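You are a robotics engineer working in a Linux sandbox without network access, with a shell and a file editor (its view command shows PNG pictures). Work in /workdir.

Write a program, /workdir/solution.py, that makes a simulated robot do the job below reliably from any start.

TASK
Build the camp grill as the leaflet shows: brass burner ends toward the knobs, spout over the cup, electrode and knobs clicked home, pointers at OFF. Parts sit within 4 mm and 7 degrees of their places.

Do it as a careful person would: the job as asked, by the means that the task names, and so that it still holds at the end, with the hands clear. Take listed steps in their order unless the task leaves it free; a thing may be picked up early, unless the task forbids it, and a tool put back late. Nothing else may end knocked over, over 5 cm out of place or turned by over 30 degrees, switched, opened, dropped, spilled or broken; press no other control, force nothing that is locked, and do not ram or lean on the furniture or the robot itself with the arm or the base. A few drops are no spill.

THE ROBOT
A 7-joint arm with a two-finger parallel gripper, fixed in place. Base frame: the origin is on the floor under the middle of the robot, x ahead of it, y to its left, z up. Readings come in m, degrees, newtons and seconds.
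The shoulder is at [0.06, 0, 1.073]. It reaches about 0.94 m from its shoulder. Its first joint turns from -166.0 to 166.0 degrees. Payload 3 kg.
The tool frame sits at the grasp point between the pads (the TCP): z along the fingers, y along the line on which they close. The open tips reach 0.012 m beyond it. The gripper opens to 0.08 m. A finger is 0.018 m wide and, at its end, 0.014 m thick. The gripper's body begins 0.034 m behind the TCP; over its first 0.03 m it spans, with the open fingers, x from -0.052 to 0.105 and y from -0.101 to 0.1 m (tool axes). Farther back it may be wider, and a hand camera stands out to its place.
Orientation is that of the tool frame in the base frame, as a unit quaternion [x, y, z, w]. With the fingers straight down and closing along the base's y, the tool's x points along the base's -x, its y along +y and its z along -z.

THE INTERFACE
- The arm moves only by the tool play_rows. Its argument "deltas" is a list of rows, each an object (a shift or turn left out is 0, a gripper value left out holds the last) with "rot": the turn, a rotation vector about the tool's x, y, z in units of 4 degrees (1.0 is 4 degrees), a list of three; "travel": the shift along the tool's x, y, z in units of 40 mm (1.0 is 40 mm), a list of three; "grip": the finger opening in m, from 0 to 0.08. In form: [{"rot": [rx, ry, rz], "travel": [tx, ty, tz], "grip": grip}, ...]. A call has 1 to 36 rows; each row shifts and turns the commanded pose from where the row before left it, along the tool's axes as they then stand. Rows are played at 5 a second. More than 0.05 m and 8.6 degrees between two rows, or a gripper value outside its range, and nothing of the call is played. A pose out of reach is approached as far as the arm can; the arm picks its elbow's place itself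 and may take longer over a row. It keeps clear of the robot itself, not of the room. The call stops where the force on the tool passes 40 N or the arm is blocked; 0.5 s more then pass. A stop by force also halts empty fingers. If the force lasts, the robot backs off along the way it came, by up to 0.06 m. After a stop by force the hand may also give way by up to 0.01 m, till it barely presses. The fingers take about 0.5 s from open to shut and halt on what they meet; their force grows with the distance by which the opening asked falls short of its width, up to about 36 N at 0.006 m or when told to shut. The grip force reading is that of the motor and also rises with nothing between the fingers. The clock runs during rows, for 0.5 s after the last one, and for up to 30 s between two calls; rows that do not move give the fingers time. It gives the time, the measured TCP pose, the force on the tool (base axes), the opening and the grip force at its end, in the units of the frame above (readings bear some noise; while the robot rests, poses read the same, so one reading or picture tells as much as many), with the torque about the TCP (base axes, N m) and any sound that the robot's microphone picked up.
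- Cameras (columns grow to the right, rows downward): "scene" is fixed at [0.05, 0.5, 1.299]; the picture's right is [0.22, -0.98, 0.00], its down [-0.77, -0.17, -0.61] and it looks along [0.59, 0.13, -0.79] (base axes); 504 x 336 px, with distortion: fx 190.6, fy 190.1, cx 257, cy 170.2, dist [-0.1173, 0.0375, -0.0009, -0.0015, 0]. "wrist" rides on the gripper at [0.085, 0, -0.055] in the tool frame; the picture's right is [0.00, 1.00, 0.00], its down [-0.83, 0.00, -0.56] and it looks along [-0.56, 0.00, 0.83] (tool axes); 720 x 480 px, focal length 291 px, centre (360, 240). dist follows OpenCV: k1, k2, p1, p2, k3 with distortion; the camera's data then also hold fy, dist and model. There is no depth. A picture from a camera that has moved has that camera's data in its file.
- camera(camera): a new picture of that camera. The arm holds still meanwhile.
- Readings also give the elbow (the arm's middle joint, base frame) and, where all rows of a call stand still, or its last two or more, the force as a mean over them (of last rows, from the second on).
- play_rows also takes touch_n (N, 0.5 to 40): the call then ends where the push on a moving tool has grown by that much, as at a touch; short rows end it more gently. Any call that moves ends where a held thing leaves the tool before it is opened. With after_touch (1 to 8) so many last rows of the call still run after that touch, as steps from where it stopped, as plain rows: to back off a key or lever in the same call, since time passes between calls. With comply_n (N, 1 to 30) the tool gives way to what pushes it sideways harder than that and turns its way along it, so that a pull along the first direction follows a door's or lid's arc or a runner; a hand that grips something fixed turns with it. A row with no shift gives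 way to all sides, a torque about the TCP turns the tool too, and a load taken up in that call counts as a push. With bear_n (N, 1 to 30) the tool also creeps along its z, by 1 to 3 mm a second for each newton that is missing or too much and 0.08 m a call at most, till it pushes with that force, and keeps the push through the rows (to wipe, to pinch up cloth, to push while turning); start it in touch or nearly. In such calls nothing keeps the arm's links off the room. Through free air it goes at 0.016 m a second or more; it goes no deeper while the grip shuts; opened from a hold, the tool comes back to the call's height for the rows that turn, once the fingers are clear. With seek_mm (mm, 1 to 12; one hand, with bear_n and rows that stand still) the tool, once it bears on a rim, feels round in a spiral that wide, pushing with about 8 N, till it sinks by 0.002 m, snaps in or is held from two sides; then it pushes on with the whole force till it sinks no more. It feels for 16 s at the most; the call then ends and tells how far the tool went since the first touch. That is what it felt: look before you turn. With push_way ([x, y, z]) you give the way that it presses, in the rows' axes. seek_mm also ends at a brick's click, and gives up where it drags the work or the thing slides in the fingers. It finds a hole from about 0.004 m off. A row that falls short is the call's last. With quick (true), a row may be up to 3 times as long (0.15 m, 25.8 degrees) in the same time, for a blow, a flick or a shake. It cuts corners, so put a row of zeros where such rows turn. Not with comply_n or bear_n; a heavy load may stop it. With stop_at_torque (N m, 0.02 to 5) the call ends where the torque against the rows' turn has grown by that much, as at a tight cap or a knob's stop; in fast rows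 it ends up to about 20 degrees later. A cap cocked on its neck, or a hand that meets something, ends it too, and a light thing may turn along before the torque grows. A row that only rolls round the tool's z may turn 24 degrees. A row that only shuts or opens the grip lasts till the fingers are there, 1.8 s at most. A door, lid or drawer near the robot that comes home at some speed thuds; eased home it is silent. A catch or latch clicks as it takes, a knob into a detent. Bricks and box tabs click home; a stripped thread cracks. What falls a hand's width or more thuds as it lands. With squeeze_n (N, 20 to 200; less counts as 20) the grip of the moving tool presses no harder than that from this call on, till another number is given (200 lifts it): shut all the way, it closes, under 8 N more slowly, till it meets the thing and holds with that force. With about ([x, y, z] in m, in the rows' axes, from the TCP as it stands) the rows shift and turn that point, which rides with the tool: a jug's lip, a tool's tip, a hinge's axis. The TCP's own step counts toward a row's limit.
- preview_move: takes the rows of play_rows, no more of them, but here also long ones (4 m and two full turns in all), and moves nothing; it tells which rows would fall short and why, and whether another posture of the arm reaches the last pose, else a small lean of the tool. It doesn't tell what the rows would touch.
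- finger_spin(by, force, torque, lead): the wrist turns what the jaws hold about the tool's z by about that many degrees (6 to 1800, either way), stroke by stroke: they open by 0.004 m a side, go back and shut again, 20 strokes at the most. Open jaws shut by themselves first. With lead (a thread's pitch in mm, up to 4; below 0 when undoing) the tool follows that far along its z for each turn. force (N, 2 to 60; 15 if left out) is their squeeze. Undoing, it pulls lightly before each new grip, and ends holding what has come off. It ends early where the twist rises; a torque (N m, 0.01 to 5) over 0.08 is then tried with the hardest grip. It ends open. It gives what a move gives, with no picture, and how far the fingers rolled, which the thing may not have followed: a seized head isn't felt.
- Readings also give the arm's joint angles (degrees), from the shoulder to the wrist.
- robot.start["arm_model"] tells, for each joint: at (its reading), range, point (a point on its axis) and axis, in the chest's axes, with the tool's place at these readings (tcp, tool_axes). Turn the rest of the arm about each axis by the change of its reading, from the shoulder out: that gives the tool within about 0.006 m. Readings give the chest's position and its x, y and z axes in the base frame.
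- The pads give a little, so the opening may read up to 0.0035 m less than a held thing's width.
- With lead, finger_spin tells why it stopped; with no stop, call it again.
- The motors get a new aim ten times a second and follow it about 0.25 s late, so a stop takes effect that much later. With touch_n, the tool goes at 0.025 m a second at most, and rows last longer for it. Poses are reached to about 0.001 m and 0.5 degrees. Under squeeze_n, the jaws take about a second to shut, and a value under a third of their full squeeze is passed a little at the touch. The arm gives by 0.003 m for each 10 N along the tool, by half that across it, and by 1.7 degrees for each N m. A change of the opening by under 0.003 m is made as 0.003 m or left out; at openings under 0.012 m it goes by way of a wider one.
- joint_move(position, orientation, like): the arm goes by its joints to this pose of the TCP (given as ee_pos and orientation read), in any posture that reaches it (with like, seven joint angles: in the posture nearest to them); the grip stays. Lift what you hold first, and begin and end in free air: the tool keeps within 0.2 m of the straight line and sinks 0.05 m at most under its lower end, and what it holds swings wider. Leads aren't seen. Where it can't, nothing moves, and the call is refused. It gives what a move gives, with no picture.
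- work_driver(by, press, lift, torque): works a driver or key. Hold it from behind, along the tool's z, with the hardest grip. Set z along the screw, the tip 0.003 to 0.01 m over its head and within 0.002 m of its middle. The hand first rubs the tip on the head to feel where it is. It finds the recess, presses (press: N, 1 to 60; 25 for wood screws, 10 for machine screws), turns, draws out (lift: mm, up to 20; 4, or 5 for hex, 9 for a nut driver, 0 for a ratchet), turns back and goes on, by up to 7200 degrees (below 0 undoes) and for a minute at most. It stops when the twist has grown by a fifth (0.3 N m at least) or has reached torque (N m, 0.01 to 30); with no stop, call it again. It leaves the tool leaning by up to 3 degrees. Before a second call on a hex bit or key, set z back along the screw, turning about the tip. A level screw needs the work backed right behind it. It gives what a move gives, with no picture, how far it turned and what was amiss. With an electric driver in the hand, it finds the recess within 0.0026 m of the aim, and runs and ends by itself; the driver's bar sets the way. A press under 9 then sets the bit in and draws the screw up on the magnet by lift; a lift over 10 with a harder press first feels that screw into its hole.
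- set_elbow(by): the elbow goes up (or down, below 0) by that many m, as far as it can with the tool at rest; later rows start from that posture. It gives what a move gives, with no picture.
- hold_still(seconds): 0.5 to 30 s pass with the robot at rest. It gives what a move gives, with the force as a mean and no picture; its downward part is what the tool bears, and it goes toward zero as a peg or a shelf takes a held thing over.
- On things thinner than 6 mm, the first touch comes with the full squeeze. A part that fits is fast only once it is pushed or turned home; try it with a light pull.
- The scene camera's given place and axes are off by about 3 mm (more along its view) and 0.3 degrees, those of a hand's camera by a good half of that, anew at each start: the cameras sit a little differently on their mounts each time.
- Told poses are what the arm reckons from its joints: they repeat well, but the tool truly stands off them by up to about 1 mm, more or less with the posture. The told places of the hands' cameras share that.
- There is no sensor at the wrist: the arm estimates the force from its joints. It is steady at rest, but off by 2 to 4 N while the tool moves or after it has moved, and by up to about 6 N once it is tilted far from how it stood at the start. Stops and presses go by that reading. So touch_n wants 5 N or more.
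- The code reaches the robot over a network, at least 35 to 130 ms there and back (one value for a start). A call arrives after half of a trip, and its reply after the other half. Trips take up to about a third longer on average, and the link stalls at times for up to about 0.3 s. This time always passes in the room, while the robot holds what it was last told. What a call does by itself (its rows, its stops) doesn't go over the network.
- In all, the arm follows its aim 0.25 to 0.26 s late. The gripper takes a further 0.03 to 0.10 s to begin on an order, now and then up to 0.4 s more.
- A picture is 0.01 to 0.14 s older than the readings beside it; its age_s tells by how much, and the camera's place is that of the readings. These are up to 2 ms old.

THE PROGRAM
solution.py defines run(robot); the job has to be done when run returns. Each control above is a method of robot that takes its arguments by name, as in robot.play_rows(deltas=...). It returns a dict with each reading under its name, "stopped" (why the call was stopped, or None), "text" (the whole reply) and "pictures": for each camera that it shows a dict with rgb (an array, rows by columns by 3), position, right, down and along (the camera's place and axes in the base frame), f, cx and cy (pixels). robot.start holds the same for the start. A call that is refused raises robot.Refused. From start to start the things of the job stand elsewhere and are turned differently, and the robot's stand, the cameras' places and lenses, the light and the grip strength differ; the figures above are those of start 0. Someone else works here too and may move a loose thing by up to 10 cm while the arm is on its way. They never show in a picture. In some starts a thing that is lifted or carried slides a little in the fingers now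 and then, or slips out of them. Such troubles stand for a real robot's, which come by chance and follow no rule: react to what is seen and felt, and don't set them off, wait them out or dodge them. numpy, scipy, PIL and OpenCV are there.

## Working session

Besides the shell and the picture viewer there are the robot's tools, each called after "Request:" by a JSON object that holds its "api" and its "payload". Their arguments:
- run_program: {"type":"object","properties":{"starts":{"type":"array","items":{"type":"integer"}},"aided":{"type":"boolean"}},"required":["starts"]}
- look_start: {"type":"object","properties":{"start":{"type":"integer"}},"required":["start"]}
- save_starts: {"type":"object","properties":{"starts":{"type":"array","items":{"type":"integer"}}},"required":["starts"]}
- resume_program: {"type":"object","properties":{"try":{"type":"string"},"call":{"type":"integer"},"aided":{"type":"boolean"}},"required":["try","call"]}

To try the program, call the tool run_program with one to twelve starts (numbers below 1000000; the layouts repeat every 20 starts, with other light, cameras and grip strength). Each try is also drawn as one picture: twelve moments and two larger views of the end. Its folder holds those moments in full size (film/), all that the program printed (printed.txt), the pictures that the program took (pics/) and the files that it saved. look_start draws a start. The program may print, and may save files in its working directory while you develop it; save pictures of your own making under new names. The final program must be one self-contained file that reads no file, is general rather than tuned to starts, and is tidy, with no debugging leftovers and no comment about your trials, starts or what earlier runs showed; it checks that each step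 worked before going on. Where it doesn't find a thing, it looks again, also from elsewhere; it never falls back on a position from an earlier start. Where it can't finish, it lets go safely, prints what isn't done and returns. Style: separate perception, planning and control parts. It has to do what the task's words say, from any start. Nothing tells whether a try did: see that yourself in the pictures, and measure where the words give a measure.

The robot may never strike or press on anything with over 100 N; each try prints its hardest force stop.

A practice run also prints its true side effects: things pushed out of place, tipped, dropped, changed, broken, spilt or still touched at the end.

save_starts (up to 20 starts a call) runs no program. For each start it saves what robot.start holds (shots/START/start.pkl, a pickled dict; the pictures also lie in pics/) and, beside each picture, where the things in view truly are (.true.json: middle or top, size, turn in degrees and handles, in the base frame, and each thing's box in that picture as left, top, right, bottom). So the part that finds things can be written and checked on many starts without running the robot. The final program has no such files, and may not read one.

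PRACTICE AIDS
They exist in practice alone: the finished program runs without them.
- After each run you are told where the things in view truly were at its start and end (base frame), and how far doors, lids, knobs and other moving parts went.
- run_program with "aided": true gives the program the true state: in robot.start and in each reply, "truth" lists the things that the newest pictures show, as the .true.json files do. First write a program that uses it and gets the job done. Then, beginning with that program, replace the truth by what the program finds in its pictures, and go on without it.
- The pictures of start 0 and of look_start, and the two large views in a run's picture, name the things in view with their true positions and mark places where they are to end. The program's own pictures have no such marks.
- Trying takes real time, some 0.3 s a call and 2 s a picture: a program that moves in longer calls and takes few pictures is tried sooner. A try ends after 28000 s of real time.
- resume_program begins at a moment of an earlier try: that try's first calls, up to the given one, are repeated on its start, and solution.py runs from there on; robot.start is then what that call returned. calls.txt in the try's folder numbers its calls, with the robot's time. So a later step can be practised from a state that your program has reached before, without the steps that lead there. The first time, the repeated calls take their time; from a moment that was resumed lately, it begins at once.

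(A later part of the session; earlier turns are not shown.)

```bash
cd /workdir; cat src/20_models.py src/25_kinds.py
```

```text
# ----------------------------------------------------------------------------
# Models: each thing has its origin in the middle of its underside
# ----------------------------------------------------------------------------

TABLE_TOP = 740.0
TRAY_FLOOR = 4.0
SIDES = (-1, 1)
POSTS = [(95 * end, 78 * side) for end in SIDES for side in SIDES]
POST_TOP = 82
FINGER_TIP = 10.0


def finger_shape(opening, margin=0.0):
    """Both fingers in the tool frame."""
    shape = Shape(1.5)
    xs, inner = (-9 - margin, 9 + margin), opening / 2
    for side in SIDES:
        shape.block(xs, (side * (inner - margin), side * (inner + 14.3 + margin)), (-6 - margin, FINGER_TIP + margin))
        shape.solid([(x, side * (inner + y), z) for x in xs
                     for y, z in ((8 - margin, -6), (15.5 + margin, -6), (26.5 + margin, -22),
                                  (26.5 + margin, -45), (12 - 3 * margin, -45))])
    return shape


def hand_shape():
    """The gripper's body, the camera and the wrist in the tool frame."""
    shape = Shape(4)
    shape.solid([(x * half, y, z) for x in SIDES for y in (-102, 102) for half, z in ((22, -34), (32, -60), (32, -105))])
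    shape.block((-53, -20), (-15, 15), (-100, -43))
    shape.block((64, 106), (-19, 19), (-90, -39))
    shape.block((20, 100), (-19, 19), (-110, -62))
    shape.rod((0, 0, -100), (0, 0, -250), 55)
    return shape


def firebox_shape():
    """x points to the knobs, y away from the cup holder."""
    shape = Shape(4)
    shape.rectangle((-119.9, 119.9), (-89.85, 89.85), 73.9)
    shape.rectangle((-117.1, 117.1), (-87.1, 87.1), 73.9)
    shape.rectangle((-117, 117), (-87, 87), 20.3)
    shape.line((120, -89.85, 59), (190, -89.85, 59), (190, 89.85, 59), (120, 89.85, 59))
    shape.rectangle((-32, 32), (-141.5, -94.5), 44.5)
    shape.block((-120, 120), (-90, 90), (16, 20))
    shape.block((120, 190), (-90, 90), (16, 59))
    shape.block((-32, 32), (-141.5, -94.5), (25, 29))
    shape.paint("dark", (145, 185), (-20, 0, 20), (59,))
    shape.paint("red", (-118.5, 118.5), (-60, -20, 20, 60), (74,))
    shape.paint("red", (-60, -20, 20, 60), (-88.5, 88.5), (74,))
    shape.rod((0, 0, 20), (0, 0, 32), 7.4)
    shape.spacing = 2
    shape.circle((0, 0, 31.8), 7.35)
    shape.circle((0, 0, 31.8), 3.45)
    for x, y in POSTS:
        shape.circle((x, y, 81.8), 8)
        shape.circle((x, y, 81.8), 4.4)
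    shape.spacing = 4
    for x, y in POSTS:
        shape.rod((x, y, 20), (x, y, POST_TOP), 8)
    for side in SIDES:
        shape.block((-120, 120), (87 * side, 90 * side), (20, 74))
        shape.block((117 * side, 120 * side), (-90, 90), (20, 74))
        shape.block((29 * side, 32 * side), (-141.5, -94.5), (29, 44))
        shape.block((-32, 32), (-118 + 21 * side, -118 + 23.5 * side), (29, 44))
        shape.block((161.3, 168.7), (42 * side, 48 * side), (59, 74.5))
        shape.rectangle((161.8, 168.2), (42.5 * side, 47.5 * side), 74.5)
        shape.block((83.5 * side, 98 * side), (93, 102), (55, 82))
        for end in SIDES:
            shape.block((123 * end, 132 * end), (54 * side, 68.5 * side), (55, 82))
            shape.block((101.3 * end, 117 * end), (22.5 * side, 67.5 * side), (20, 52))
            shape.line((101.4 * end, 22.5 * side, 51.8), (101.4 * end, 67.5 * side, 51.8))
            shape.line((116.8 * end, 26 * side, 52), (116.8 * end, 64 * side, 52))
            for y in (45 + 20.5 * end, 45 + 22.5 * end):
                shape.block((104.5 * side, 117 * side), (y - 1, y + 1), (52, 61))
                shape.block((104.5 * side, 117 * side), (-y - 1, -y + 1), (52, 61))
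        for x in (-75, 55):
            shape.block((x - 5, x + 5), (32 * side, 58 * side), (20, 28.5))
            for end in SIDES:
                shape.line((x + 4.7 * end, 34 * side, 28.4), (x + 4.7 * end, 56 * side, 28.4))
                shape.block((x - 5, x + 5), (45 * side + 11 * end, 45 * side + 13.5 * end), (28, 39))
    return shape


def tray_shape(width, holder=False):
    """y points to the end where the wind guards stand."""
    shape = Shape(5)
    x, y = width / 2, 165
    shape.rectangle((-x, x), (-y, y), 14)
    shape.rectangle((3 - x, x - 3), (3 - y, y - 3), 14)
    shape.rectangle((3 - x, x - 3), (3 - y, y - 3), TRAY_FLOOR)
    shape.block((-x, x), (-y, y), (0, TRAY_FLOOR))
    for side in SIDES:
        shape.block((-x, x), (side * y, side * (y - 3)), (0, 14))
        shape.block((side * x, side * (x - 3)), (-y, y), (0, 14))
    shape.paint("tan", (3 - x, x - 3), (-140, -70, 0, 70, 140), (14,))
    shape.paint("tan", (-90, -30, 30, 90), (3 - y, y - 3), (14,))
    if holder:
        for x, y, _ in ring_points((19.5, -135, 0), UP, 6.2, 8)[0]:
            shape.block((x - 1.5, x + 1.5), (y - 1.5, y + 1.5), (TRAY_FLOOR, 15))
    return shape


def leaflet_shape():
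    """The sheet leans back along y; two dark drawings lie near its lower edge."""
    shape = Shape(12)
    sheet = shift(0, -96.5, 5.5) @ turn(x=54.3)
    corners = apply(sheet, [(-210, 0, 0), (210, 0, 0), (210, 322, 0), (-210, 322, 0)])
    shape.loop(*corners)
    shape.spacing = 3
    shape.loop(*apply(sheet, [(62, 25, 0), (148, 25, 0), (148, 73, 0), (62, 73, 0)]))
    shape.solid([*corners, (-210, 97, 0), (210, 97, 0)])
    shape.paints.append(("dark", apply(sheet, grid_of((-120, -100, 75, 95, 115), (55,), (0,)))))
    shape.paints.append(("red", apply(sheet, [(-135, 34, 0), (-100, 24, 0), (-85, 20, 0), (-72, 17, 0)])))
    shape.paints.append(("white", apply(sheet, grid_of((-185, -30, 30, 185), (25, 55), (0,)))))
    return shape


def electrode_shape():
    """The thick pin points down."""
    shape = Shape(1.5)
    shape.rod((0, 0, 0), (0, 0, 9), 2.4)
    shape.rod((0, 0, 9), (0, 0, 36), 6.5)
    shape.rod((0, 0, 36), (0, 0, 44), 1.0)
    shape.circle((0, 0, 0.2), 2.3)
    shape.circle((0, 0, 9.2), 6.2)
    shape.circle((0, 0, 36.5), 6.0)
    shape.paints.append(("white", np.vstack([ring_points((0, 0, z), UP, 6.5, 12)[0] for z in (15, 23, 31)])))
    shape.paint("white", (-3, 3), (-3, 3), (37,))
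    return shape


def burner_shape():
    """The brass end points along x."""
    shape = Shape(4)
    shape.solid([(x + end * inset, side * (10 - inset), z) for x, end in ((-100, 1), (74.8, -1)) for side in SIDES
                 for inset, z in ((0, 0), (0, 13.5), (2, 16))])
    shape.rectangle((-98.8, 74), (-8.8, 8.8), 15.2)
    shape.spacing = 2
    shape.rod((75, 0, 8), (99.7, 0, 8), 7.4)
    shape.circle((99.7, 0, 8), 7.3, (1, 0, 0))
    for x, y in grid_of(61.8 - 14.04 * np.arange(12), (-4, 4)):
        shape.circle((x, y, 16), 1.3, fine=True)
    shape.paint("brass", (81, 87, 93), (-3, 3), (15,))
    shape.paint("steel", (-85, -45, -5, 35, 65), (0,), (16,))
    return shape


def shield_shape():
    shape = Shape(4)
    profile = [(-20, 0), (-20, 10), (0, 19), (20, 10), (20, 0)]
    shape.solid([(x, y, z) for x in (-115.5, 115.5) for y, z in profile])
    for y, z in profile:
        shape.line((-115.5, y, z), (115.5, y, z))
    shape.spacing = 2
    for end in SIDES:
        shape.line(*[(115.5 * end, y, z) for y, z in profile[1:-1]])
    shape.paint("dark", np.linspace(-108, 108, 9), (-13, 13), (13.5,))
    return shape


def cup_shape():
    shape = Shape(2)
    shape.solid([*grid_of((-25, 25), (-19.6, 19.6), (0, 35.8)), *grid_of((-27.6, 27.6), (-17, 17), (0, 35.8))])
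    for side in SIDES:
        for x, y in ((27.7, 19.7), (26.4, 18.4)):
            shape.line((-23, y * side, 35.8), (23, y * side, 35.8))
            shape.line((x * side, -15, 35.8), (x * side, 15, 35.8))
        shape.line((-22, 19.5 * side, 0.5), (22, 19.5 * side, 0.5))
        shape.line((27.5 * side, -14, 0.5), (27.5 * side, 14, 0.5))
    shape.paint("steel", (-18, 0, 18), (-10, 10), (35.8,))
    return shape


def knob_shape():
    """The orange pointer lies along -x."""
    shape = Shape(1.5)
    shape.rod((0, 0, 0), (0, 0, 15), 16.5)
    shape.circle((0, 0, 0.8), 16.5)
    shape.circle((0, 0, 14.9), 16.5)
    shape.block((-15.6, 15.6), (-5.2, 5.2), (15, 27))
    shape.rectangle((-15.7, 15.7), (-5.3, 5.3), 27.2)
    shape.rectangle((-16, -2), (-2.2, 2.2), 28)
    shape.paint("orange", (-13, -9, -5), (0,), (28,))
    shape.paint("dark", (3, 8, 13), (0,), (28,))
    shape.paint("dark", (-7, 0, 7), (-11, 11), (15.5,))
    return shape


def plate_shape():
    """The spout points along -y; the origin is level with the ends of the four pins."""
    shape = Shape(4)
    shape.block((-117.7, 117.7), (-87.8, 87.8), (9, 12.7))
    shape.block((-12, 12), (-104, -87), (9, 12.5))
    shape.block((-117.7, 117.7), (84.4, 87.8), (12, 30))
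    shape.line((-12, -88, 12.5), (-12, -104, 12.5), (12, -104, 12.5), (12, -88, 12.5))
    for side in SIDES:
        shape.block((114.4 * side, 117.7 * side), (-87.8, 87.8), (12, 30))
        shape.block((12 * side, 117.7 * side), (-87.8, -84.4), (12, 30))
        for x, y, z in ((117.7, 87.8, 30), (114.4, 84.4, 30), (114.4, 84.4, 12.7), (117.7, 87.8, 9)):
            shape.line((0, y, z), (x * side, y, z), (x * side, -y, z), (12 * side, -y, z))
    for x, y in POSTS:
        shape.rod((x, y, 0), (x, y, 9), 3, outline=False)
    shape.paint("dark", (-100, -35, 35, 100), (-70, 0, 70), (13,))
    shape.paint("dark", (-6, 6), (-100, -95), (13,))
    return shape


def guard_shape(length):
    shape = Shape(3)
    half = length / 2
    profile = [(-half, 0), (-half, 52), (16 - half, 68), (half - 16, 68), (half, 52), (half, 0)]
    shape.solid([(x, y, z) for y in (-1.4, 1.4) for x, z in profile])
    for side in SIDES:
        shape.loop(*[(x, 1.4 * side, z) for x, z in profile])
    return shape
# ----------------------------------------------------------------------------
# Models: how each kind of thing rests, is gripped and is seated
# ----------------------------------------------------------------------------

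def tool_down(heading, pitch=0.0):
    """Fingers down with the camera looking toward heading; pitch leans the fingers that way."""
    return turn(z=heading) @ turn(y=180 - pitch)


@dataclass(eq=False)
class Grip:
    tool: np.ndarray            # the tool's pose in the part's frame
    width: float
    cost: float = 0.0


@dataclass(eq=False)
class Kind:
    name: str
    shape: Shape
    count: int = 1
    span: float = 360.0         # the turn after which it looks the same
    rests: tuple = (frame(),)   # how it may lie on a level top
    grips: tuple = ()
    seats: tuple = ()           # its places in the firebox's frame
    entry: float = 0.0          # how far above its seat it meets its guides
    push: float = 0.0           # the force that clicks it home


def pinches(points, headings, width, pitches=(0,), cost=0.0, reach_cost=0.01):
    """Grips from above; those near the part's middle and with an upright tool cost least."""
    return [Grip(shift(*point) @ tool_down(heading, pitch), width,
                 cost + reach_cost * np.hypot(*point[:2]) + abs(pitch) / 30)
            for point in points for heading in headings for pitch in pitches]


ALONG_Y, ALONG_X, ALL_ROUND = (0, 180), (90, 270), range(0, 360, 30)
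LEANS = (0, -10, 10, -20, 20)
ON_ITS_SIDE = shift(0, 22, 6.5) @ turn(x=90)


def electrode_grips():
    lying = [Grip(inverse(ON_ITS_SIDE) @ shift(0, -along, 11.5 + abs(pitch) / 7) @ tool_down(90, pitch), 13,
                  abs(pitch) / 30 + abs(along - 2) / 10)
             for along in (2, 6, -2) for pitch in (0, -10, 10, 20)]
    return pinches([(0, 0, 28)], ALL_ROUND, 13, (0, -15, 15)) + lying


def guard_kind(name, length, seats):
    points = grid_of(np.linspace(22 - length / 2, length / 2 - 22, 7), (0,), (61,))
    return Kind(name, guard_shape(length), len(seats), 180, seats=seats, entry=25,
                grips=pinches(points, ALONG_Y, 2.8, LEANS + (-30, 30, -40, 40)))


FIREBOX = Kind("firebox", firebox_shape())
LEAFLET = Kind("leaflet", leaflet_shape())
BURNER_TRAY = Kind("burner tray", tray_shape(260), span=180)
PLATE_TRAY = Kind("plate tray", tray_shape(270, holder=True), span=180)
ELECTRODE = Kind("electrode", electrode_shape(), rests=(shift(z=2), ON_ITS_SIDE), grips=electrode_grips(),
                 seats=(shift(0, 0, 23),), entry=9, push=25)
BURNER = Kind("burner", burner_shape(), 2, seats=tuple(shift(0, 45 * side, 28.5) for side in SIDES), entry=11,
              grips=pinches(grid_of((0, -20, 20, -40, 40), (0,), (16,)), ALONG_Y, 20, LEANS))
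SHIELD = Kind("flame shield", shield_shape(), 2, 180, seats=tuple(shift(0, 45 * side, 52) for side in SIDES), entry=10,
              grips=pinches(grid_of((0, -25, 25, -50, 50), (0,), (12,)), ALONG_Y, 40)
              + pinches(grid_of((0, -25, 25, -50, 50), (0,), (13.5,)), ALONG_Y, 40, (-10, 10)))
CUP = Kind("grease cup", cup_shape(), span=180, seats=(shift(0, -118, 29),), entry=16,
           grips=pinches([(0, 0, 31)], ALONG_X, 55.2, LEANS)
           + pinches([(-27, 0, 31), (27, 0, 31)], ALONG_X, 1.2, LEANS, 1.0)
           + pinches([(0, -19, 31), (0, 19, 31)], ALONG_Y, 1.2, LEANS, 1.0))
KNOB = Kind("knob", knob_shape(), 2, seats=tuple(shift(165, 45 * side, 60) for side in SIDES), entry=15, push=25,
            grips=pinches([(0, 0, 27)], ALONG_Y, 11) + pinches([(0, 0, 14)], ALL_ROUND, 33, cost=1.5))
PLATE = Kind("cooking plate", plate_shape(), seats=(shift(0, 0, 73),), entry=9,
             grips=pinches([(0, 86.1, 24.5), (-24, -86.1, 24.5), (24, -86.1, 24.5)], ALONG_Y, 3.4, reach_cost=0.05)
             + pinches([(-116, 0, 24.5), (116, 0, 24.5)], ALONG_X, 3.4, reach_cost=0.05))
SHORT_GUARD = guard_kind("short wind guard", 130, tuple(planar(127.5 * end, 0, 57, 90) for end in SIDES))
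LONG_GUARD = guard_kind("long wind guard", 190, (shift(0, 97.5, 57),))

ORDER = (ELECTRODE, BURNER, SHIELD, CUP, KNOB, PLATE, SHORT_GUARD, LONG_GUARD)
```

```bash
cd /workdir; cat src/30_fit.py src/35_search.py src/40_world.py
```

```text
# ----------------------------------------------------------------------------
# Perception: fitting the models to pictures
# ----------------------------------------------------------------------------

NOMINAL_MOUNT = frame(unit([[0, 1, 0], [-0.827, 0, -0.5623], [-0.5623, 0, 0.827]]).T, (85, 0, -55))

# Bounds of log(red / green), log(green / blue) and log(green), with the table as white.
COLOURS = {
    "dark": ((-0.15, -0.20, -4.00), (0.10, 0.08, -0.70)),
    "steel": ((-0.10, -0.12, -0.70), (0.10, 0.14, 1.00)),
    "white": ((-0.10, -0.10, -0.40), (0.12, 0.20, 1.00)),
    "red": ((0.50, -0.20, -2.00), (1.20, 0.15, -0.30)),
    "tan": ((0.12, 0.23, -1.00), (0.26, 0.42, 0.00)),
    "brass": ((0.18, 0.75, -1.30), (0.50, 2.20, 0.40)),
    "orange": ((0.25, 0.50, -0.45), (0.50, 1.20, 0.70)),
}
COLOUR_BLUR = (0.05, 0.08, 0.2)


class Lens:
    """What is learnt about the wrist camera in a run: its place on the tool and its white."""

    def __init__(self):
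        self.mount = NOMINAL_MOUNT
        self.white = np.full(3, 150.0)

    def likeness(self, rgb, colour):
        """How well raw pixel values match a named colour, from 0 to 1."""
        level = np.log((rgb + 4) / (self.white + 4)).astype(np.float32)
        features = (level[..., 0] - level[..., 1], level[..., 1] - level[..., 2], level[..., 1])
        excess = sum((np.maximum(np.maximum(low - value, value - high), 0) / blur) ** 2
                     for value, low, high, blur in zip(features, *COLOURS[colour], COLOUR_BLUR))
        return np.exp(-0.5 * excess)


class View:
    """A wrist picture with the tool's pose and the finger opening that go with it."""

    def __init__(self, picture, tool, opening, lens):
        self.rgb = np.asarray(picture["rgb"])
        self.focal = float(picture["f"])
        self.centre = np.array([picture["cx"], picture["cy"]], float) - 0.5
        self.tool, self.opening, self.lens = tool, opening, lens
        self.size = np.array(self.rgb.shape[1::-1])
        self.gain = 200.0 / max(np.percentile(self.rgb[::4, ::4], 95), 20.0)
        self.image = cv2.GaussianBlur(self.rgb.astype(np.float32) * np.float32(self.gain), (0, 0), 0.6)
        self.fingers = finger_shape(opening, 1.2)

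    @property
    def camera(self):
        return self.tool @ self.lens.mount

    def pixels(self, in_camera):
        return in_camera[..., :2] / np.maximum(in_camera[..., 2:], 1.0) * self.focal + self.centre

    def project(self, points):
        return self.pixels(apply(inverse(self.camera), points))

    def contains(self, pixels, border=4):
        return ((pixels > border) & (pixels < self.size - (border + 1, border + 14))).all(-1)

    def shows(self, points, others=()):
        """Which points of the base frame are in the picture, with nothing known in front."""
        shown = self.contains(self.project(points))
        for shape, pose in [(self.fingers, self.tool), *others]:
            if shown.any():
                local = inverse(pose)
                shown[shown] = ~shape.hides(apply(local, self.camera[:3, 3]), apply(local, points[shown]), 0.3)
        return shown

    def colours(self, points):
        return sample(self.image, self.project(points)[None])[0] / self.gain


def sample(image, pixels):
    return cv2.remap(image, np.ascontiguousarray(pixels, np.float32), None, cv2.INTER_LINEAR,
                     borderMode=cv2.BORDER_REPLICATE)


def visible_edges(view, shape, pose, others=(), reach=2):
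    """The model's edge points that the view should show: points, pixels, normals, indices."""
    to_camera = inverse(view.camera) @ pose
    eye = inverse(to_camera)[:3, 3]
    points, tangents = shape.edges_from(eye)
    pixels = view.pixels(apply(to_camera, points))
    along = view.pixels(apply(to_camera, points + tangents)) - pixels
    depth = apply(to_camera, points)[:, 2]
    keep = view.contains(pixels) & (np.linalg.norm(along, axis=1) * depth > 0.2 * view.focal)
    keep[:len(shape.fine)] &= ~shape.fine | (reach * depth[:len(shape.fine)] < 1.6 * view.focal)
    keep[keep] = view.shows(apply(pose, points[keep]), others)
    keep[keep] = ~shape.hides(eye, points[keep])
    along = unit(along[keep])
    return points[keep], pixels[keep], np.c_[-along[:, 1], along[:, 0]], np.flatnonzero(keep)


def nearest_edges(view, pixels, normals, reach):
    """Along each normal, the offset in pixels of the likeliest edge, and its strength."""
    steps = np.arange(-reach - 1.0, reach + 1.01, 0.5)
    line = pixels[:, None] + steps[None, :, None] * normals[:, None]
    along = np.c_[normals[:, 1], -normals[:, 0]][:, None]
    profile = sum(sample(view.image, line + k * along) for k in (-1.5, -0.5, 0.5, 1.5)) / 4
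    slope = np.linalg.norm(profile[:, 2:] - profile[:, :-2], axis=2) / np.sqrt(3)
    left, middle, right = slope[:, :-2], slope[:, 1:-1], slope[:, 2:]
    merit = np.sqrt(middle) * np.exp(-(steps[2:-2] / reach) ** 2) * ((middle >= left) & (middle > right))
    best = np.arange(len(pixels)), merit.argmax(1)
    bend = np.minimum(left[best] - 2 * middle[best] + right[best], -1e-6)
    offset = steps[2:-2][best[1]] + np.clip(0.25 * (left[best] - right[best]) / bend, -0.25, 0.25)
    level = profile[:, 2:-2].mean(2)[best]
    return offset, np.where(merit[best] > 0, middle[best] * np.sqrt(120.0 / (level + 20.0)), 0.0)


def match_edges(view, shape, pose, reach, others=()):
    """For each edge point: its place, how a shift moves it across the edge, the gap, a weight."""
    points, pixels, normals, _ = visible_edges(view, shape, pose, others, reach)
    if not len(points):
        return np.zeros((0, 3)), np.zeros((0, 3)), np.zeros(0), np.zeros(0)
    offset, strength = nearest_edges(view, pixels, normals, reach)
    seen = apply(inverse(view.camera) @ pose, points)
    slope = np.c_[normals, -(normals * seen[:, :2]).sum(1) / seen[:, 2]] * view.focal / seen[:, 2:]
    return apply(pose, points), slope @ view.camera[:3, :3].T, offset, np.clip((strength - 1.5) / 6.0, 0.0, 1.0)


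def match_all(views, shape, pose, reach, others=()):
    matches = [match_edges(view, shape, pose, reach, others) for view in views]
    return [np.concatenate(column) for column in zip(*matches)]


def by_twist(points, slope, pivot):
    """How a twist of the thing in the frame pivot moves its edge points."""
    slope = slope @ pivot[:3, :3]
    return np.c_[slope, np.radians(np.cross(apply(inverse(pivot), points), slope))]


def robust_solve(matrix, offset, weight, slack, home, scale):
    """Least squares, held toward home, that discounts edges which disagree with the rest."""
    stiffness = 1.0 / np.asarray(slack, float) ** 2
    step = np.zeros(matrix.shape[1])
    for _ in range(5):
        trust = weight / (1 + ((offset - matrix @ step) / scale) ** 2) ** 2
        normal = matrix.T @ (matrix * trust[:, None]) + np.diag(stiffness)
        step = np.linalg.solve(normal, matrix.T @ (trust * offset) + stiffness * home)
    return step


def fit_pose(views, shape, pose, slack, reaches=(6, 4, 3, 2, 2), others=(), pivot=None, anchor=None):
    """Moves the pose till the model's edges lie on those of the pictures.

    slack tells, for the six freedoms of the frame pivot, how far the thing is likely off anchor.
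    """
    anchor = pose if anchor is None else anchor
    pivot = shift(*apply(anchor, shape.middle)) if pivot is None else pivot
    for reach in reaches:
        points, slope, offset, weight = match_all(views, shape, pose, reach, others)
        home = to_twist(inverse(pivot) @ anchor @ inverse(pose) @ pivot)
        step = robust_solve(by_twist(points, slope, pivot), offset, weight, slack, home, 0.5 * reach)
        pose = pivot @ from_twist(step) @ inverse(pivot) @ pose
    return pose


def edge_support(views, shape, pose, others=()):
    """The share of the edges in view that the pictures confirm, and their number."""
    _, _, offset, weight = match_all(views, shape, pose, 2.5, others)
    agreement = np.sqrt(weight) * np.exp(-(offset / 1.2) ** 2)
    return agreement.sum() / max(len(offset), 1), len(offset)


def colour_support(views, shape, pose, others=()):
    """How well the least matching of the model's colours in view is confirmed."""
    found = {}
    for colour, points in shape.paints:
        for view in views:
            facing = points[~shape.hides(apply(inverse(pose), view.camera[:3, 3]), points, -0.8)]
            shown = apply(pose, facing)[view.shows(apply(pose, facing), others)]
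            if len(shown):
                found.setdefault(colour, []).extend(view.lens.likeness(view.colours(shown), colour))
    return min((np.mean(values) for values in found.values()), default=0.0 if shape.paints else 1.0)


def support(views, shape, pose, others=()):
    """From 0 to 1, how well the pictures bear out that the thing is at this pose."""
    share, count = edge_support(views, shape, pose, others)
    return share * min(1.0, 4 * count / len(shape.points)) * min(1.0, 0.4 + colour_support(views, shape, pose, others))


def calibrate(views, shape, pose):
    """Finds the camera's place on the tool from views of a thing that stands on the table."""
    lens, anchor, count = views[0].lens, pose, len(views)
    told, cameras = [view.tool for view in views], [view.camera for view in views]
    for reach in (10, 8, 8, 6, 6, 5, 4, 3, 3, 2, 2, 2):
        play = (0.1, 0.1, 0.1, 0.02, 0.02, 0.02) if reach > 5 else (0.4, 0.4, 0.4, 0.05, 0.05, 0.05)
        slack = np.r_[20, 20, 0.3, 0.05, 0.05, 5, 3, 3, 3, 0.4, 0.4, 0.4, np.tile(play, count)]
        equations = []
        for number, view in enumerate(views):
            points, slope, offset, weight = match_edges(view, shape, pose, reach)
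            by_camera = -by_twist(points, slope, view.camera)
            by_view = np.kron(np.eye(count)[number], by_camera)
            equations.append((np.c_[by_twist(points, slope, pose), by_camera, by_view], offset, weight))
        home = [inverse(pose) @ anchor, inverse(lens.mount) @ NOMINAL_MOUNT]
        home += [inverse(camera) @ tool @ lens.mount for camera, tool in zip(cameras, told)]
        step = robust_solve(*(np.concatenate(column) for column in zip(*equations)), slack,
                            np.concatenate([to_twist(way) for way in home]), 0.5 * reach).reshape(-1, 6)
        pose, lens.mount = pose @ from_twist(step[0]), lens.mount @ from_twist(step[1])
        cameras = [camera @ from_twist(step[1]) @ from_twist(own) for camera, own in zip(cameras, step[2:])]
        for view, camera in zip(views, cameras):
            view.tool = camera @ inverse(lens.mount)
    return pose


def table_white(views, points):
    """The colour of the bare table: the light share of what is seen at these points."""
    colours = np.vstack([view.colours(points[view.shows(points)]) for view in views])
    level = colours.min(1)
    low, high = np.percentile(level, [65, 90])
    return np.median(colours[(level >= low) & (level <= high)], 0)
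# ----------------------------------------------------------------------------
# Perception: searching a stretch of the table for a thing
# ----------------------------------------------------------------------------

class Overview:
    """Views laid flat on level planes over a square, to try a model at all its places at once."""

    DIRECTIONS = 18

    def __init__(self, views, centre, half_width, cell):
        self.views, self.cell = views, cell
        self.count = 2 * int(half_width / cell)
        self.corner = np.array(centre[:2]) - (self.count - 1) / 2 * cell
        self.masks = [self._clear_pixels(view) for view in views]
        self.layers = {}

    @staticmethod
    def _clear_pixels(view):
        mask = np.zeros(view.rgb.shape[:2], np.float32)
        mask[3:-16, 3:-3] = 1
        for corners in view.fingers.corners:
            outline = cv2.convexHull(view.project(apply(view.tool, corners)).astype(np.int32))
            cv2.fillConvexPoly(mask, outline, 0)
        return cv2.erode(mask, np.ones((5, 5)))

    def _flat(self, view, image, height, fineness):
        """The image on the level plane, with fineness pixels to a cell."""
        size = self.cell / fineness
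        origin = self.corner - (self.cell - size) / 2
        plane = inverse(view.camera)[:3] @ [[size, 0, origin[0]], [0, size, origin[1]], [0, 0, height], [0, 0, 1]]
        lens = np.array([[view.focal, 0, view.centre[0]], [0, view.focal, view.centre[1]], [0, 0, 1]])
        flat = cv2.warpPerspective(image, lens @ plane, (self.count * fineness,) * 2,
                                   flags=cv2.INTER_LINEAR | cv2.WARP_INVERSE_MAP)
        if image.ndim == 2:
            steps = np.arange(self.count * fineness)
            flat *= plane[2, 0] * steps + plane[2, 1] * steps[:, None] + plane[2, 2] > 40
        return flat

    def _edges(self, view, height):
        """Edge strength, from 0 to 1, as a vector at twice the edge's angle."""
        flat = np.sqrt(self._flat(view, view.image, height, 2) + 10)
        dx, dy = (cv2.Sobel(flat, cv2.CV_32F, *order, scale=0.125) for order in ((1, 0), (0, 1)))
        xx, yy, xy = (cv2.transform(a * b, np.ones((1, 3))) for a, b in ((dx, dx), (dy, dy), (dx, dy)))
        vector = np.dstack([yy - xx, -2 * xy]) / (xx + yy + 0.15)[..., None]
        return cv2.resize(cv2.GaussianBlur(vector, (0, 0), 1.0), (self.count,) * 2, interpolation=cv2.INTER_AREA)

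    def layer(self, colour, height):
        """Maps of a colour, or of edges in each direction where colour is None, over all views."""
        if (colour, height) not in self.layers:
            total, weights = 0.0, 0.02
            for view, mask in zip(self.views, self.masks):
                weight = self._flat(view, mask, height, 1)[..., None]
                if not weight.any():
                    continue
                if colour is None:
                    found = self._edges(view, height)
                else:
                    found = view.lens.likeness(self._flat(view, view.image, height, 1) / view.gain, colour)[..., None]
                total, weights = total + weight * found, weights + weight
            mean = total / weights + np.zeros((self.count, self.count, 1 if colour else 2))
            if colour is None:
                angle = 2 * np.pi * np.arange(self.DIRECTIONS) / self.DIRECTIONS
                mean = mean @ [np.cos(angle), np.sin(angle)]
            self.layers[colour, height] = np.ascontiguousarray(mean.transpose(2, 0, 1), np.float32)
        return self.layers[colour, height]

    def _probes(self, shape, rest):
        """What a thing at rest shows from above: (colour, point, edge angle, weight)."""
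        eye = apply(inverse(rest), (0, 0, 1e4))
        points, tangents = shape.edges_from(eye)
        tangents = tangents @ rest[:3, :3].T
        keep = (np.abs(tangents[:, 2]) < 0.5) & ~shape.hides(eye, points)
        keep[:len(shape.fine)] &= ~shape.fine
        chosen = np.flatnonzero(keep)[::keep.sum() // 120 + 1]
        probes = [(None, apply(rest, points[k]), np.arctan2(tangents[k, 1], tangents[k, 0]), 2 / len(chosen))
                  for k in chosen]
        spots = {}
        for colour, points in shape.paints:
            for point in points[~shape.hides(eye, points, -0.8)]:
                spots.setdefault(colour, []).append(apply(rest, point))
        return probes + [(colour, point, 0.0, 1 / len(points) / len(spots))
                         for colour, points in spots.items() for point in points]

    def likely_poses(self, shape, rest, span, number):
        """The best few poses of a thing that lies as in rest, turned by up to span."""
        probes = self._probes(shape, rest)
        points = np.array([probe[1] for probe in probes])
        heights = [int(4 * round(z / 4)) for z in points[:, 2]]
        radius = np.linalg.norm(points[:, :2], axis=1).max() / self.cell
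        count = self.count
        best, best_yaw = np.full((count, count), -1.0, np.float32), np.zeros((count, count))
        for yaw in np.linspace(0, span, int(np.radians(span) * radius / 1.5) + 4, endpoint=False):
            score = np.zeros((count, count), np.float32)
            cells = np.round(apply(turn(z=yaw), points)[:, :2] / self.cell).astype(int)
            for (colour, _, angle, weight), (dx, dy), height in zip(probes, cells, heights):
                maps = self.layer(colour, height)
                found = maps[round((angle + np.radians(yaw)) / np.pi * len(maps)) % len(maps)]
                target = score[max(0, -dy):count - max(0, dy), max(0, -dx):count - max(0, dx)]
                target += np.float32(weight) * found[max(0, dy):count + min(0, dy), max(0, dx):count + min(0, dx)]
            best_yaw[score > best] = yaw
            best = np.maximum(best, score)
        rows, columns = np.nonzero(best >= cv2.dilate(best, np.ones((7, 7))))
        order = np.argsort(-best[rows, columns])[:number]
        return [planar(*(self.corner + self.cell * np.array([x, y])), 0, best_yaw[y, x]) @ rest
                for y, x in zip(rows[order], columns[order])]


RESTING = (6, 6, 1.5, 0.1, 0.1, 4)


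def overlap(shape, a, b):
    """Whether a thing at pose b would have its middle within one at pose a."""
    middle = apply(inverse(a) @ b, shape.middle)
    return bool(((middle > shape.hull.min(0) - 4) & (middle < shape.hull.max(0) + 4)).all())


def half_turned(shape, pose):
    pivot = shift(*apply(pose, shape.middle))
    return pivot @ turn(z=180) @ inverse(pivot) @ pose


def crowded(shape, pose, others):
    """Whether a thing at this pose would reach well into one of the others."""
    points = apply(pose, shape.middle + 0.8 * (shape.points - shape.middle))
    return any(other.touches(apply(inverse(place), points), -0.8) for other, place in others)


def ranked(views, kind, guesses, others, reach=4):
    """The guesses fitted to the views, as (support, pose), best first and each place once."""
    found = []
    for pose in guesses:
        pose = fit_pose(views, kind.shape, pose, RESTING, (reach, 4, 3, 2), others)
        if not crowded(kind.shape, pose, others):
            found.append((support(views, kind.shape, pose, others), pose))
    distinct = []
    for quality, pose in sorted(found, key=lambda entry: -entry[0]):
        if not any(overlap(kind.shape, better, pose) for _, better in distinct):
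            distinct.append((quality, pose))
    return distinct


def candidates(overview, kind, floor, others, number=6):
    """Where in the overview a thing of this kind may rest on a top at the height floor."""
    guesses = [pose for rest in kind.rests
               for pose in overview.likely_poses(kind.shape, raised(rest, floor), kind.span, number)]
    if kind.span > 180:
        guesses += [half_turned(kind.shape, pose) for pose in guesses]
    return ranked(overview.views, kind, guesses, others, 2 * overview.cell)
# ----------------------------------------------------------------------------
# Perception: what stands where
# ----------------------------------------------------------------------------

FOUND = 0.45
WORK_AREA = (400.0, 380.0), 620.0
GUARD_CLIPS = {LONG_GUARD: (PLATE_TRAY, [(0, 142)]), SHORT_GUARD: (BURNER_TRAY, [(-20, 142), (20, 105)])}
PACKED_IN = {PLATE: PLATE_TRAY, CUP: PLATE_TRAY, KNOB: PLATE_TRAY, ELECTRODE: PLATE_TRAY,
             SHIELD: BURNER_TRAY, BURNER: BURNER_TRAY}


@dataclass(eq=False)
class Thing:
    kind: Kind
    pose: np.ndarray
    seat: int = None            # the number of the kind's seat, once it is in place

    @property
    def middle(self):
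        return apply(self.pose, self.kind.shape.middle)


class World:
    """The things on the table, as last seen."""

    def __init__(self):
        self.things = []

    def all(self, kind):
        return [thing for thing in self.things if thing.kind is kind]

    def one(self, kind):
        return next(iter(self.all(kind)), None)

    def loose(self, kind):
        return [thing for thing in self.all(kind) if thing.seat is None]

    def free_seats(self, kind):
        return [seat for seat in range(len(kind.seats)) if all(thing.seat != seat for thing in self.all(kind))]

    def others(self, *left_out):
        return [(thing.kind.shape, thing.pose) for thing in self.things if thing not in left_out]

    def seat_pose(self, kind, seat):
        return self.one(FIREBOX).pose @ kind.seats[seat]

    def move_firebox(self, pose):
        firebox = self.one(FIREBOX)
        change = pose @ inverse(firebox.pose)
        for thing in self.things:
            if thing is firebox or thing.seat is not None:
                thing.pose = change @ thing.pose

    def _add(self, kind, found):
        for quality, pose in found:
            if quality > FOUND and len(self.all(kind)) < kind.count:
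                if not any(overlap(kind.shape, thing.pose, pose) for thing in self.all(kind)):
                    self.things.append(Thing(kind, pose))

    def find_furnishings(self, views):
        """Finds the firebox, the leaflet and the two trays, whose closed ends face away from the robot."""
        overview = Overview(views, *WORK_AREA, 4.0)
        for kind in (FIREBOX, LEAFLET):
            if not self.all(kind):
                self._add(kind, candidates(overview, kind, TABLE_TOP, self.others(), 4))
        kinds = [kind for kind in (PLATE_TRAY, BURNER_TRAY) if not self.all(kind)]
        options = [candidates(overview, kind, TABLE_TOP, self.others(), 4) for kind in kinds]
        choices = [choice for choice in product(*options)
                   if len(choice) < 2 or not overlap(PLATE_TRAY.shape, choice[0][1], choice[1][1])]
        best = max(choices, key=lambda choice: sum(quality for quality, _ in choice), default=())
        for kind, (quality, pose) in zip(kinds, best):
            self._add(kind, [(quality + 0.1, pose if pose[:2, 1] @ pose[:2, 3] > 0 else pose @ turn(z=180))])

    def find_parts(self, views):
        """Looks for the parts that are missing, in and round the trays they are packed in."""
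        for kind, (tray, clips) in GUARD_CLIPS.items():
            if self.all(tray) and len(self.all(kind)) < kind.count:
                guesses = [self.one(tray).pose @ shift(x, y, TRAY_FLOOR) for x, y in clips]
                self._add(kind, ranked(views, kind, guesses, self.others()))
        overviews = {tray: Overview(views, self.one(tray).pose[:3, 3], 300, 2.0)
                     for tray in (PLATE_TRAY, BURNER_TRAY) if self.all(tray)}
        for kind, tray in PACKED_IN.items():
            if tray in overviews and len(self.all(kind)) < kind.count:
                self._add(kind, candidates(overviews[tray], kind, TABLE_TOP + TRAY_FLOOR, self.others()))
```

```bash
cd /workdir; cat src/50_kinematics.py src/55_relief.py src/60_planner.py src/70_arm.py
```

```text
# ----------------------------------------------------------------------------
# Planning: the arm's kinematics
# ----------------------------------------------------------------------------

class Kinematics:
    """The arm as seven turning axes; works on many postures at once."""

    def __init__(self, model, chest):
        self.zero = np.array(model["at"], float)
        self.low, self.high = np.array(model["range"], float).T
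        self.axes = unit(model["axis"])
        self.anchors = 1000 * (np.array(model["point"]) + chest)
        rotation = Rotation.from_matrix(np.array(model["tool_axes"]).T).as_matrix()
        self.home = frame(rotation, 1000 * (np.array(model["tcp"]) + chest))
        self.cross = np.cross(np.eye(3)[None], self.axes[:, None])

    def forward(self, joints):
        """Tool poses, and a point on each joint's axis with its direction."""
        angles = np.radians(np.atleast_2d(joints) - self.zero)
        rotation = np.tile(np.eye(3), (len(angles), 1, 1))
        position = np.zeros((len(angles), 3))
        anchors, axes = [], []
        for k in range(7):
            anchors.append(rotation @ self.anchors[k] + position)
            axes.append(rotation @ self.axes[k])
            angle = angles[:, k, None, None]
            cross = self.cross[k]
            rotation = rotation @ (np.eye(3) + np.sin(angle) * cross + (1 - np.cos(angle)) * (cross @ cross))
            position = anchors[-1] - rotation @ self.anchors[k]
        poses = np.tile(np.eye(4), (len(angles), 1, 1))
        poses[:, :3, :3] = rotation @ self.home[:3, :3]
        poses[:, :3, 3] = rotation @ self.home[:3, 3] + position
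        return poses, np.stack(anchors, 1), np.stack(axes, 1)

    def refine(self, targets, joints, steps=40, margin=3.0):
        """Joint angles for the targets near the given ones, and how far each falls short."""
        targets, joints = np.asarray(targets), np.array(joints, float)
        for step in range(steps + 1):
            poses, anchors, axes = self.forward(joints)
            swing = Rotation.from_matrix(targets[:, :3, :3] @ poses[:, :3, :3].transpose(0, 2, 1)).as_rotvec()
            error = np.c_[(targets[:, :3, 3] - poses[:, :3, 3]) / 300, swing]
            if step == steps:
                return joints, 300 * np.linalg.norm(error, axis=1)
            jacobian = np.concatenate([np.cross(axes, poses[:, None, :3, 3] - anchors) / 300, axes], 2)
            room = np.minimum(joints - self.low, self.high - joints) - margin
            give = np.clip(room / 15, 0.05, 1.0)[:, :, None] * jacobian
            solver = give @ np.linalg.inv(jacobian.transpose(0, 2, 1) @ give + 1e-3 * np.eye(6))
            wish = np.zeros_like(joints)
            if step < steps - 10:
                wish[:, 2] = -0.3 * np.radians(joints[:, 2])
                wish += np.radians(np.clip(self.low + 25 - joints, 0, None) - np.clip(joints - self.high + 25, 0, None))
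            change = wish + (solver @ (error - (wish[:, None] @ jacobian)[:, 0])[:, :, None])[:, :, 0]
            change /= np.maximum(1, np.abs(change).max(1, keepdims=True) / 0.35)
            joints = np.clip(joints + np.degrees(change), self.low + margin, self.high - margin)

    def solve(self, targets):
        """Elbow-up postures for the targets, and how far each falls short."""
        targets = np.asarray(targets)
        offset = targets[:, :3, 3] - 200 * targets[:, :3, 2] - self.anchors[0]
        seeds = np.tile([0.0, 15, 0, 115, 0, 50, 0], (len(targets), 1))
        seeds[:, 0] = np.degrees(np.arctan2(offset[:, 1], offset[:, 0]))
        heading = np.degrees(np.arctan2(-targets[:, 0, 1], targets[:, 1, 1]))
        middle = (self.low[6] + self.high[6]) / 2
        seeds[:, 6] = np.clip(middle + wrap(seeds[:, 0] - heading - middle), self.low[6] + 5, self.high[6] - 5)
        return self.refine(targets, seeds)

    def strain(self, joints):
        """Zero for an easy posture; grows near the joints' ends and at full stretch."""
        room = np.minimum(joints - self.low, self.high - joints)
        cramped = (np.clip(1 - room / 20, 0, None) ** 2).sum(-1)
        stretched = np.clip((55 - joints[..., 3]) / 20, 0, None) ** 2
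        return cramped + stretched + 0.3 * (joints[..., 2] / 60) ** 2
# ----------------------------------------------------------------------------
# Planning: free space above the table
# ----------------------------------------------------------------------------

class Relief:
    """How high things stand over each square mm. What is above it can also leave straight up."""

    BORDER = 90

    def __init__(self, things, heading):
        local = [(shape, turn(z=-heading) @ pose) for shape, pose in things]
        outline = np.vstack([apply(pose, shape.hull) for shape, pose in local])[:, :2]
        corner = outline.min(0) - self.BORDER
        self.to_map = shift(*-corner) @ turn(z=-heading)
        heights = np.full((outline.max(0) + self.BORDER - corner).astype(int), TABLE_TOP, np.float32)
        for shape, pose in things:
            for planes, corners in zip(shape.planes, shape.corners):
                self._stamp(heights, planes @ inverse(self.to_map @ pose), apply(self.to_map @ pose, corners))
        self.maps = {0: heights}

    @staticmethod
    def _stamp(heights, planes, corners):
        low, high = np.floor(corners.min(0)).astype(int), np.ceil(corners.max(0)).astype(int) + 1
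        x, y = np.ogrid[low[0]:high[0], low[1]:high[1]]
        top, bottom = corners[:, 2].max() + 0 * (x + y), corners[:, 2].min() + 0 * (x + y)
        for a, b, c, d in planes:
            level = (0.3 * np.hypot(a, b) - d - a * x - b * y) / (c if abs(c) > 1e-6 else 1e-6)
            top, bottom = (np.minimum(top, level), bottom) if c > -1e-6 else (top, np.maximum(bottom, level))
        patch = heights[low[0]:high[0], low[1]:high[1]]
        patch[:] = np.maximum(patch, np.where(top >= bottom, top, 0))

    def room(self, poses, points, *margins):
        """For each margin and pose, how far the points stay above things widened by that margin."""
        for margin in margins:
            if margin not in self.maps:
                self.maps[margin] = cv2.dilate(self.maps[0], np.ones((2 * margin + 1,) * 2, np.uint8))
        poses = (self.to_map @ np.asarray(poses)).astype(np.float32)
        x, y, z = (poses[:, :3, :3] @ np.asarray(points, np.float32).T + poses[:, :3, 3:]).transpose(1, 0, 2)
        rows, columns = self.maps[0].shape
        cells = np.clip(x + 0.5, 0, rows - 1).astype(int) * columns + np.clip(y + 0.5, 0, columns - 1).astype(int)
        return [(z - self.maps[margin].ravel()[cells]).min(1) for margin in margins]
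# ----------------------------------------------------------------------------
# Planning: grips, viewpoints and routes
# ----------------------------------------------------------------------------

RELEASE_GAP = 3.5


@dataclass
class Plan:
    """How to take a part and where to put it."""
    grip: Grip
    opening: float
    target: np.ndarray
    cost: float


def heading_of(tool):
    return np.degrees(np.arctan2(-tool[0, 1], tool[1, 1]))


class Planner:
    """Chooses tool poses that the arm reaches and that keep the hand clear of things."""

    def __init__(self, kinematics, world):
        self.kinematics, self.world = kinematics, world
        self.hand, self.coarse_hand = hand_shape().skin(4), hand_shape().skin(14)
        self.shut_fingers = finger_shape(0.1).skin(2)

    def relief(self, *left_out):
        return Relief(self.world.others(*left_out), yaw_of(self.world.one(FIREBOX).pose))

    def fingers(self, opening):
        return self.shut_fingers + np.sign(self.shut_fingers[:, 1:2]) * (0, opening / 2, 0)

    def body(self, opening, load=None):
        """Points on all that travels with the tool; load is a shape with its pose in the tool frame."""
        points = [self.coarse_hand, self.fingers(opening)[::12]]
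        return np.vstack(points + ([apply(load[1], load[0].skin(12))] if load else []))

    def finger_risk(self, relief, poses, opening):
        rooms = relief.room(poses, self.fingers(opening), 0, 1, 2, 4)
        return np.where(rooms[0] < 0.4, np.inf, np.dot((1.0, 0.6, 0.3), np.array(rooms[1:]) < 0.4))

    def hand_risk(self, relief, poses):
        near, far = relief.room(poses, self.hand, 2, 7)
        return np.where(near < 1.5, np.inf, np.clip(1 - far / 8, 0, 1))

    def effort(self, relief, poses):
        """Postures for the poses and their strain, which is endless where the arm can't go."""
        joints, short = self.kinematics.solve(poses)
        _, anchors, _ = self.kinematics.forward(joints)
        blocked = short > 0.5
        for share in (0.0, 0.3, 0.6):
            link = anchors[:, 4] + share * (anchors[:, 3] - anchors[:, 4])
            blocked |= relief.room([shift(*point) for point in link], [(0, 0, 0)], 70)[0] < 75
        return joints, np.where(blocked, np.inf, self.kinematics.strain(joints))

    def _rate(self, relief, poses, costs, steepest):
        """Adds the hand's risk and the arm's strain to the costs; also gives the postures."""
        costs = np.where(-poses[:, 2, 2] < np.cos(np.radians(steepest)), np.inf, costs)
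        joints = np.zeros((len(poses), 7))
        for measure in ("hand", "arm"):
            good = np.isfinite(costs)
            if good.any() and measure == "hand":
                costs[good] += self.hand_risk(relief, poses[good])
            elif good.any():
                joints[good], strain = self.effort(relief, poses[good])
                costs[good] += strain + self.effort(relief, shift(z=70) @ poses[good])[1]
        return costs, joints

    def plans(self, thing, targets, steepest=50, grips=None):
        """The ways to take the thing and to put it at one of the target poses, best first."""
        relief, shape = self.relief(thing), thing.kind.shape
        grips = [grip for grip in (thing.kind.grips if grips is None else grips)
                 if not shape.touches(apply(grip.tool, self.hand), 3)]
        picks = np.array([thing.pose @ grip.tool for grip in grips])
        costs, openings = np.zeros(len(grips)), np.zeros(len(grips))
        for k, grip in enumerate(grips):
            costs[k], openings[k] = min((self.finger_risk(relief, picks[k:k + 1], grip.width + play)[0] + cost,
                                         grip.width + play) for play, cost in ((14, 0), (9, 0.2), (5, 0.6), (3, 1.2)))
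        costs, pick_joints = self._rate(relief, picks, costs + [grip.cost for grip in grips], 50)
        pairs = [(k, target) for k in np.flatnonzero(np.isfinite(costs)) for target in targets]
        if not pairs:
            return []
        places = np.array([target @ grips[k].tool for k, target in pairs])
        totals = [costs[k] + self.finger_risk(relief, [place], grips[k].width + RELEASE_GAP)[0]
                  for (k, _), place in zip(pairs, places)]
        totals, place_joints = self._rate(relief, places, totals, steepest)
        totals += np.abs(place_joints - pick_joints[[k for k, _ in pairs]])[:, 4:].sum(1) / 300
        return [Plan(grips[pairs[n][0]], openings[pairs[n][0]], pairs[n][1], totals[n])
                for n in np.argsort(totals) if np.isfinite(totals[n])]

    def viewpoint(self, point, distance, heading, body, pitch=-12):
        """A free tool pose with the point in clear view, as near as may be to the wishes."""
        relief = self.relief()
        ray = NOMINAL_MOUNT[:3, :3] @ unit((0, -0.15, 1))
        wishes = grid_of(np.arange(-180, 180, 15), (0, -15, 15, 30), (0, 30, 70, 120))
        poses = np.array([shift(*point) @ tool_down(heading + turned, pitch + leaned)
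                          @ shift(*(-NOMINAL_MOUNT[:3, 3] - (distance + back) * ray)) for turned, leaned, back in wishes])
        costs = np.abs(wishes) @ (1 / 45, 1 / 25, 1 / 40) + self.effort(relief, poses)[1]
        costs[relief.room(poses, body, 15)[0] < 15] = np.inf
        return poses[costs.argmin()] if np.isfinite(costs.min()) else None

    def routes(self, start, joints, goal, body, relief):
        """Ways from start to goal, lowest first: straight up, across above all things, straight down."""
        goal_joints = self.kinematics.solve([goal])[0][0]
        expected = (goal_joints - joints) @ (1, 0, 1, 0, 0, 0, -1)
        swing = expected + wrap(heading_of(goal) - heading_of(start) - expected)
        unswung = frame(turn(z=-swing)[:3, :3] @ goal[:3, :3], goal[:3, 3])
        distance, angle = gap(start, unswung)
        shares = np.linspace(0, 1, int(np.clip(max(distance / 20, (angle + abs(swing)) / 8), 2, 30)) + 1)
        inward = unit((self.kinematics.anchors[0] - (start + goal)[:3, 3] / 2) * (1, 1, 0))
        routes = []
        for bow in (0, 80, -80, 160):
            poses = np.array([blend(start, unswung, share) for share in shares])
            poses[:, :3, :3] = [turn(z=share * swing)[:3, :3] for share in shares] @ poses[:, :3, :3]
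            poses[:, :3, 3] += np.outer(bow * np.sin(np.pi * shares), inward)
            lack = 12 - relief.room(poses, body, 15)[0]
            level = np.where(lack > 0, poses[:, 2, 3] + lack, 0).max()
            poses[:, 2, 3] = np.maximum(poses[:, 2, 3], level)
            routes.append((poses[:, 2, 3].mean() + abs(bow) / 3, list(poses)))
        return [poses for _, poses in sorted(routes, key=lambda route: route[0])]
# ----------------------------------------------------------------------------
# Control: the robot's tools in mm and degrees
# ----------------------------------------------------------------------------

class Trouble(Exception):
    """A step did not go as it should."""


def row_between(a, b):
    twist = to_twist(inverse(a) @ b)
    return {"travel": (twist[:3] / 40).tolist(), "rot": (twist[3:] / 4).tolist()}


class Arm:
    """Moves the tool along poses, works the fingers and takes pictures."""

    def __init__(self, robot):
        self.robot = robot
        self.kinematics = Kinematics(robot.start["arm_model"], robot.start["chest position"])
        self.lens = Lens()
        self.camera_offsets = []
        self._note(robot.start)

    def _note(self, reply):
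        self.reply = reply
        rotation = Rotation.from_quat(reply["orientation"]).as_matrix()
        self.pose = frame(rotation, 1000 * np.array(reply["ee_pos"]))
        self.joints = np.array(reply["joint angles"], float)
        self.opening = 1000 * reply["gripper_width"]
        self.force = np.array(reply["contact_force"], float)
        self.stopped = reply["stopped"]

    def play(self, rows, **options):
        """Plays the rows; tells whether they ran to their end."""
        for first in range(0, len(rows), 36):
            self._note(self.robot.play_rows(deltas=rows[first:first + 36], **options))
            if self.stopped:
                return False
        return True

    def rows(self, poses, step, start=None):
        """Rows of at most step mm through the poses."""
        rows, last = [], self.pose if start is None else start
        for pose in poses:
            distance, angle = gap(last, pose)
            count = int(max(distance / step, angle / 8.3)) + 1
            between = [blend(last, pose, k / count) for k in range(count + 1)]
            rows += [row_between(a, b) for a, b in zip(between[:-1], between[1:])]
            last = pose
        return rows

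    def move(self, pose, step=20.0, **options):
        return self.play(self.rows([pose], step), **options)

    def can_follow(self, poses):
        rows = [row_between(a, b) for a, b in zip([self.pose, *poses], poses)]
        return "row" not in str(self.robot.preview_move(deltas=rows).get("would fall short"))

    def take_route(self, route, goal):
        """Up to the route, along it and down to the goal, with a pause at each corner."""
        rise, fall = (abs(a[2, 3] - b[2, 3]) > 3 for a, b in ((self.pose, route[0]), (route[-1], goal)))
        return self.play(self.rows(route[:1], 18) + [{}] * int(rise) + self.rows(route[1:], 35, route[0])
                         + [{}] * int(fall) + self.rows([goal], 18, route[-1]))

    def raise_elbow(self):
        self._note(self.robot.set_elbow(by=0.25))

    def set_fingers(self, opening, **options):
        self.play([{"grip": float(np.clip(opening, 0, 80)) / 1000}], **options)

    def rest(self, seconds=0.5):
        self._note(self.robot.hold_still(seconds=seconds))

    def look(self):
        """A wrist picture. Its camera data tell the tool's pose more finely than the readings."""
        self.rest()
        picture = self.robot.camera(camera="wrist")["pictures"]["wrist"]
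        axes = np.array([picture["right"], picture["down"], picture["along"]]).T
        camera = frame(Rotation.from_matrix(axes).as_matrix(), 1000 * np.array(picture["position"]))
        tool = camera @ inverse(NOMINAL_MOUNT)
        self.camera_offsets.append(tool[:3, 3] - self.pose[:3, 3])
        self.pose = shift(*-np.mean(self.camera_offsets, 0)) @ tool
        return View(picture, self.pose, self.opening, self.lens)
```

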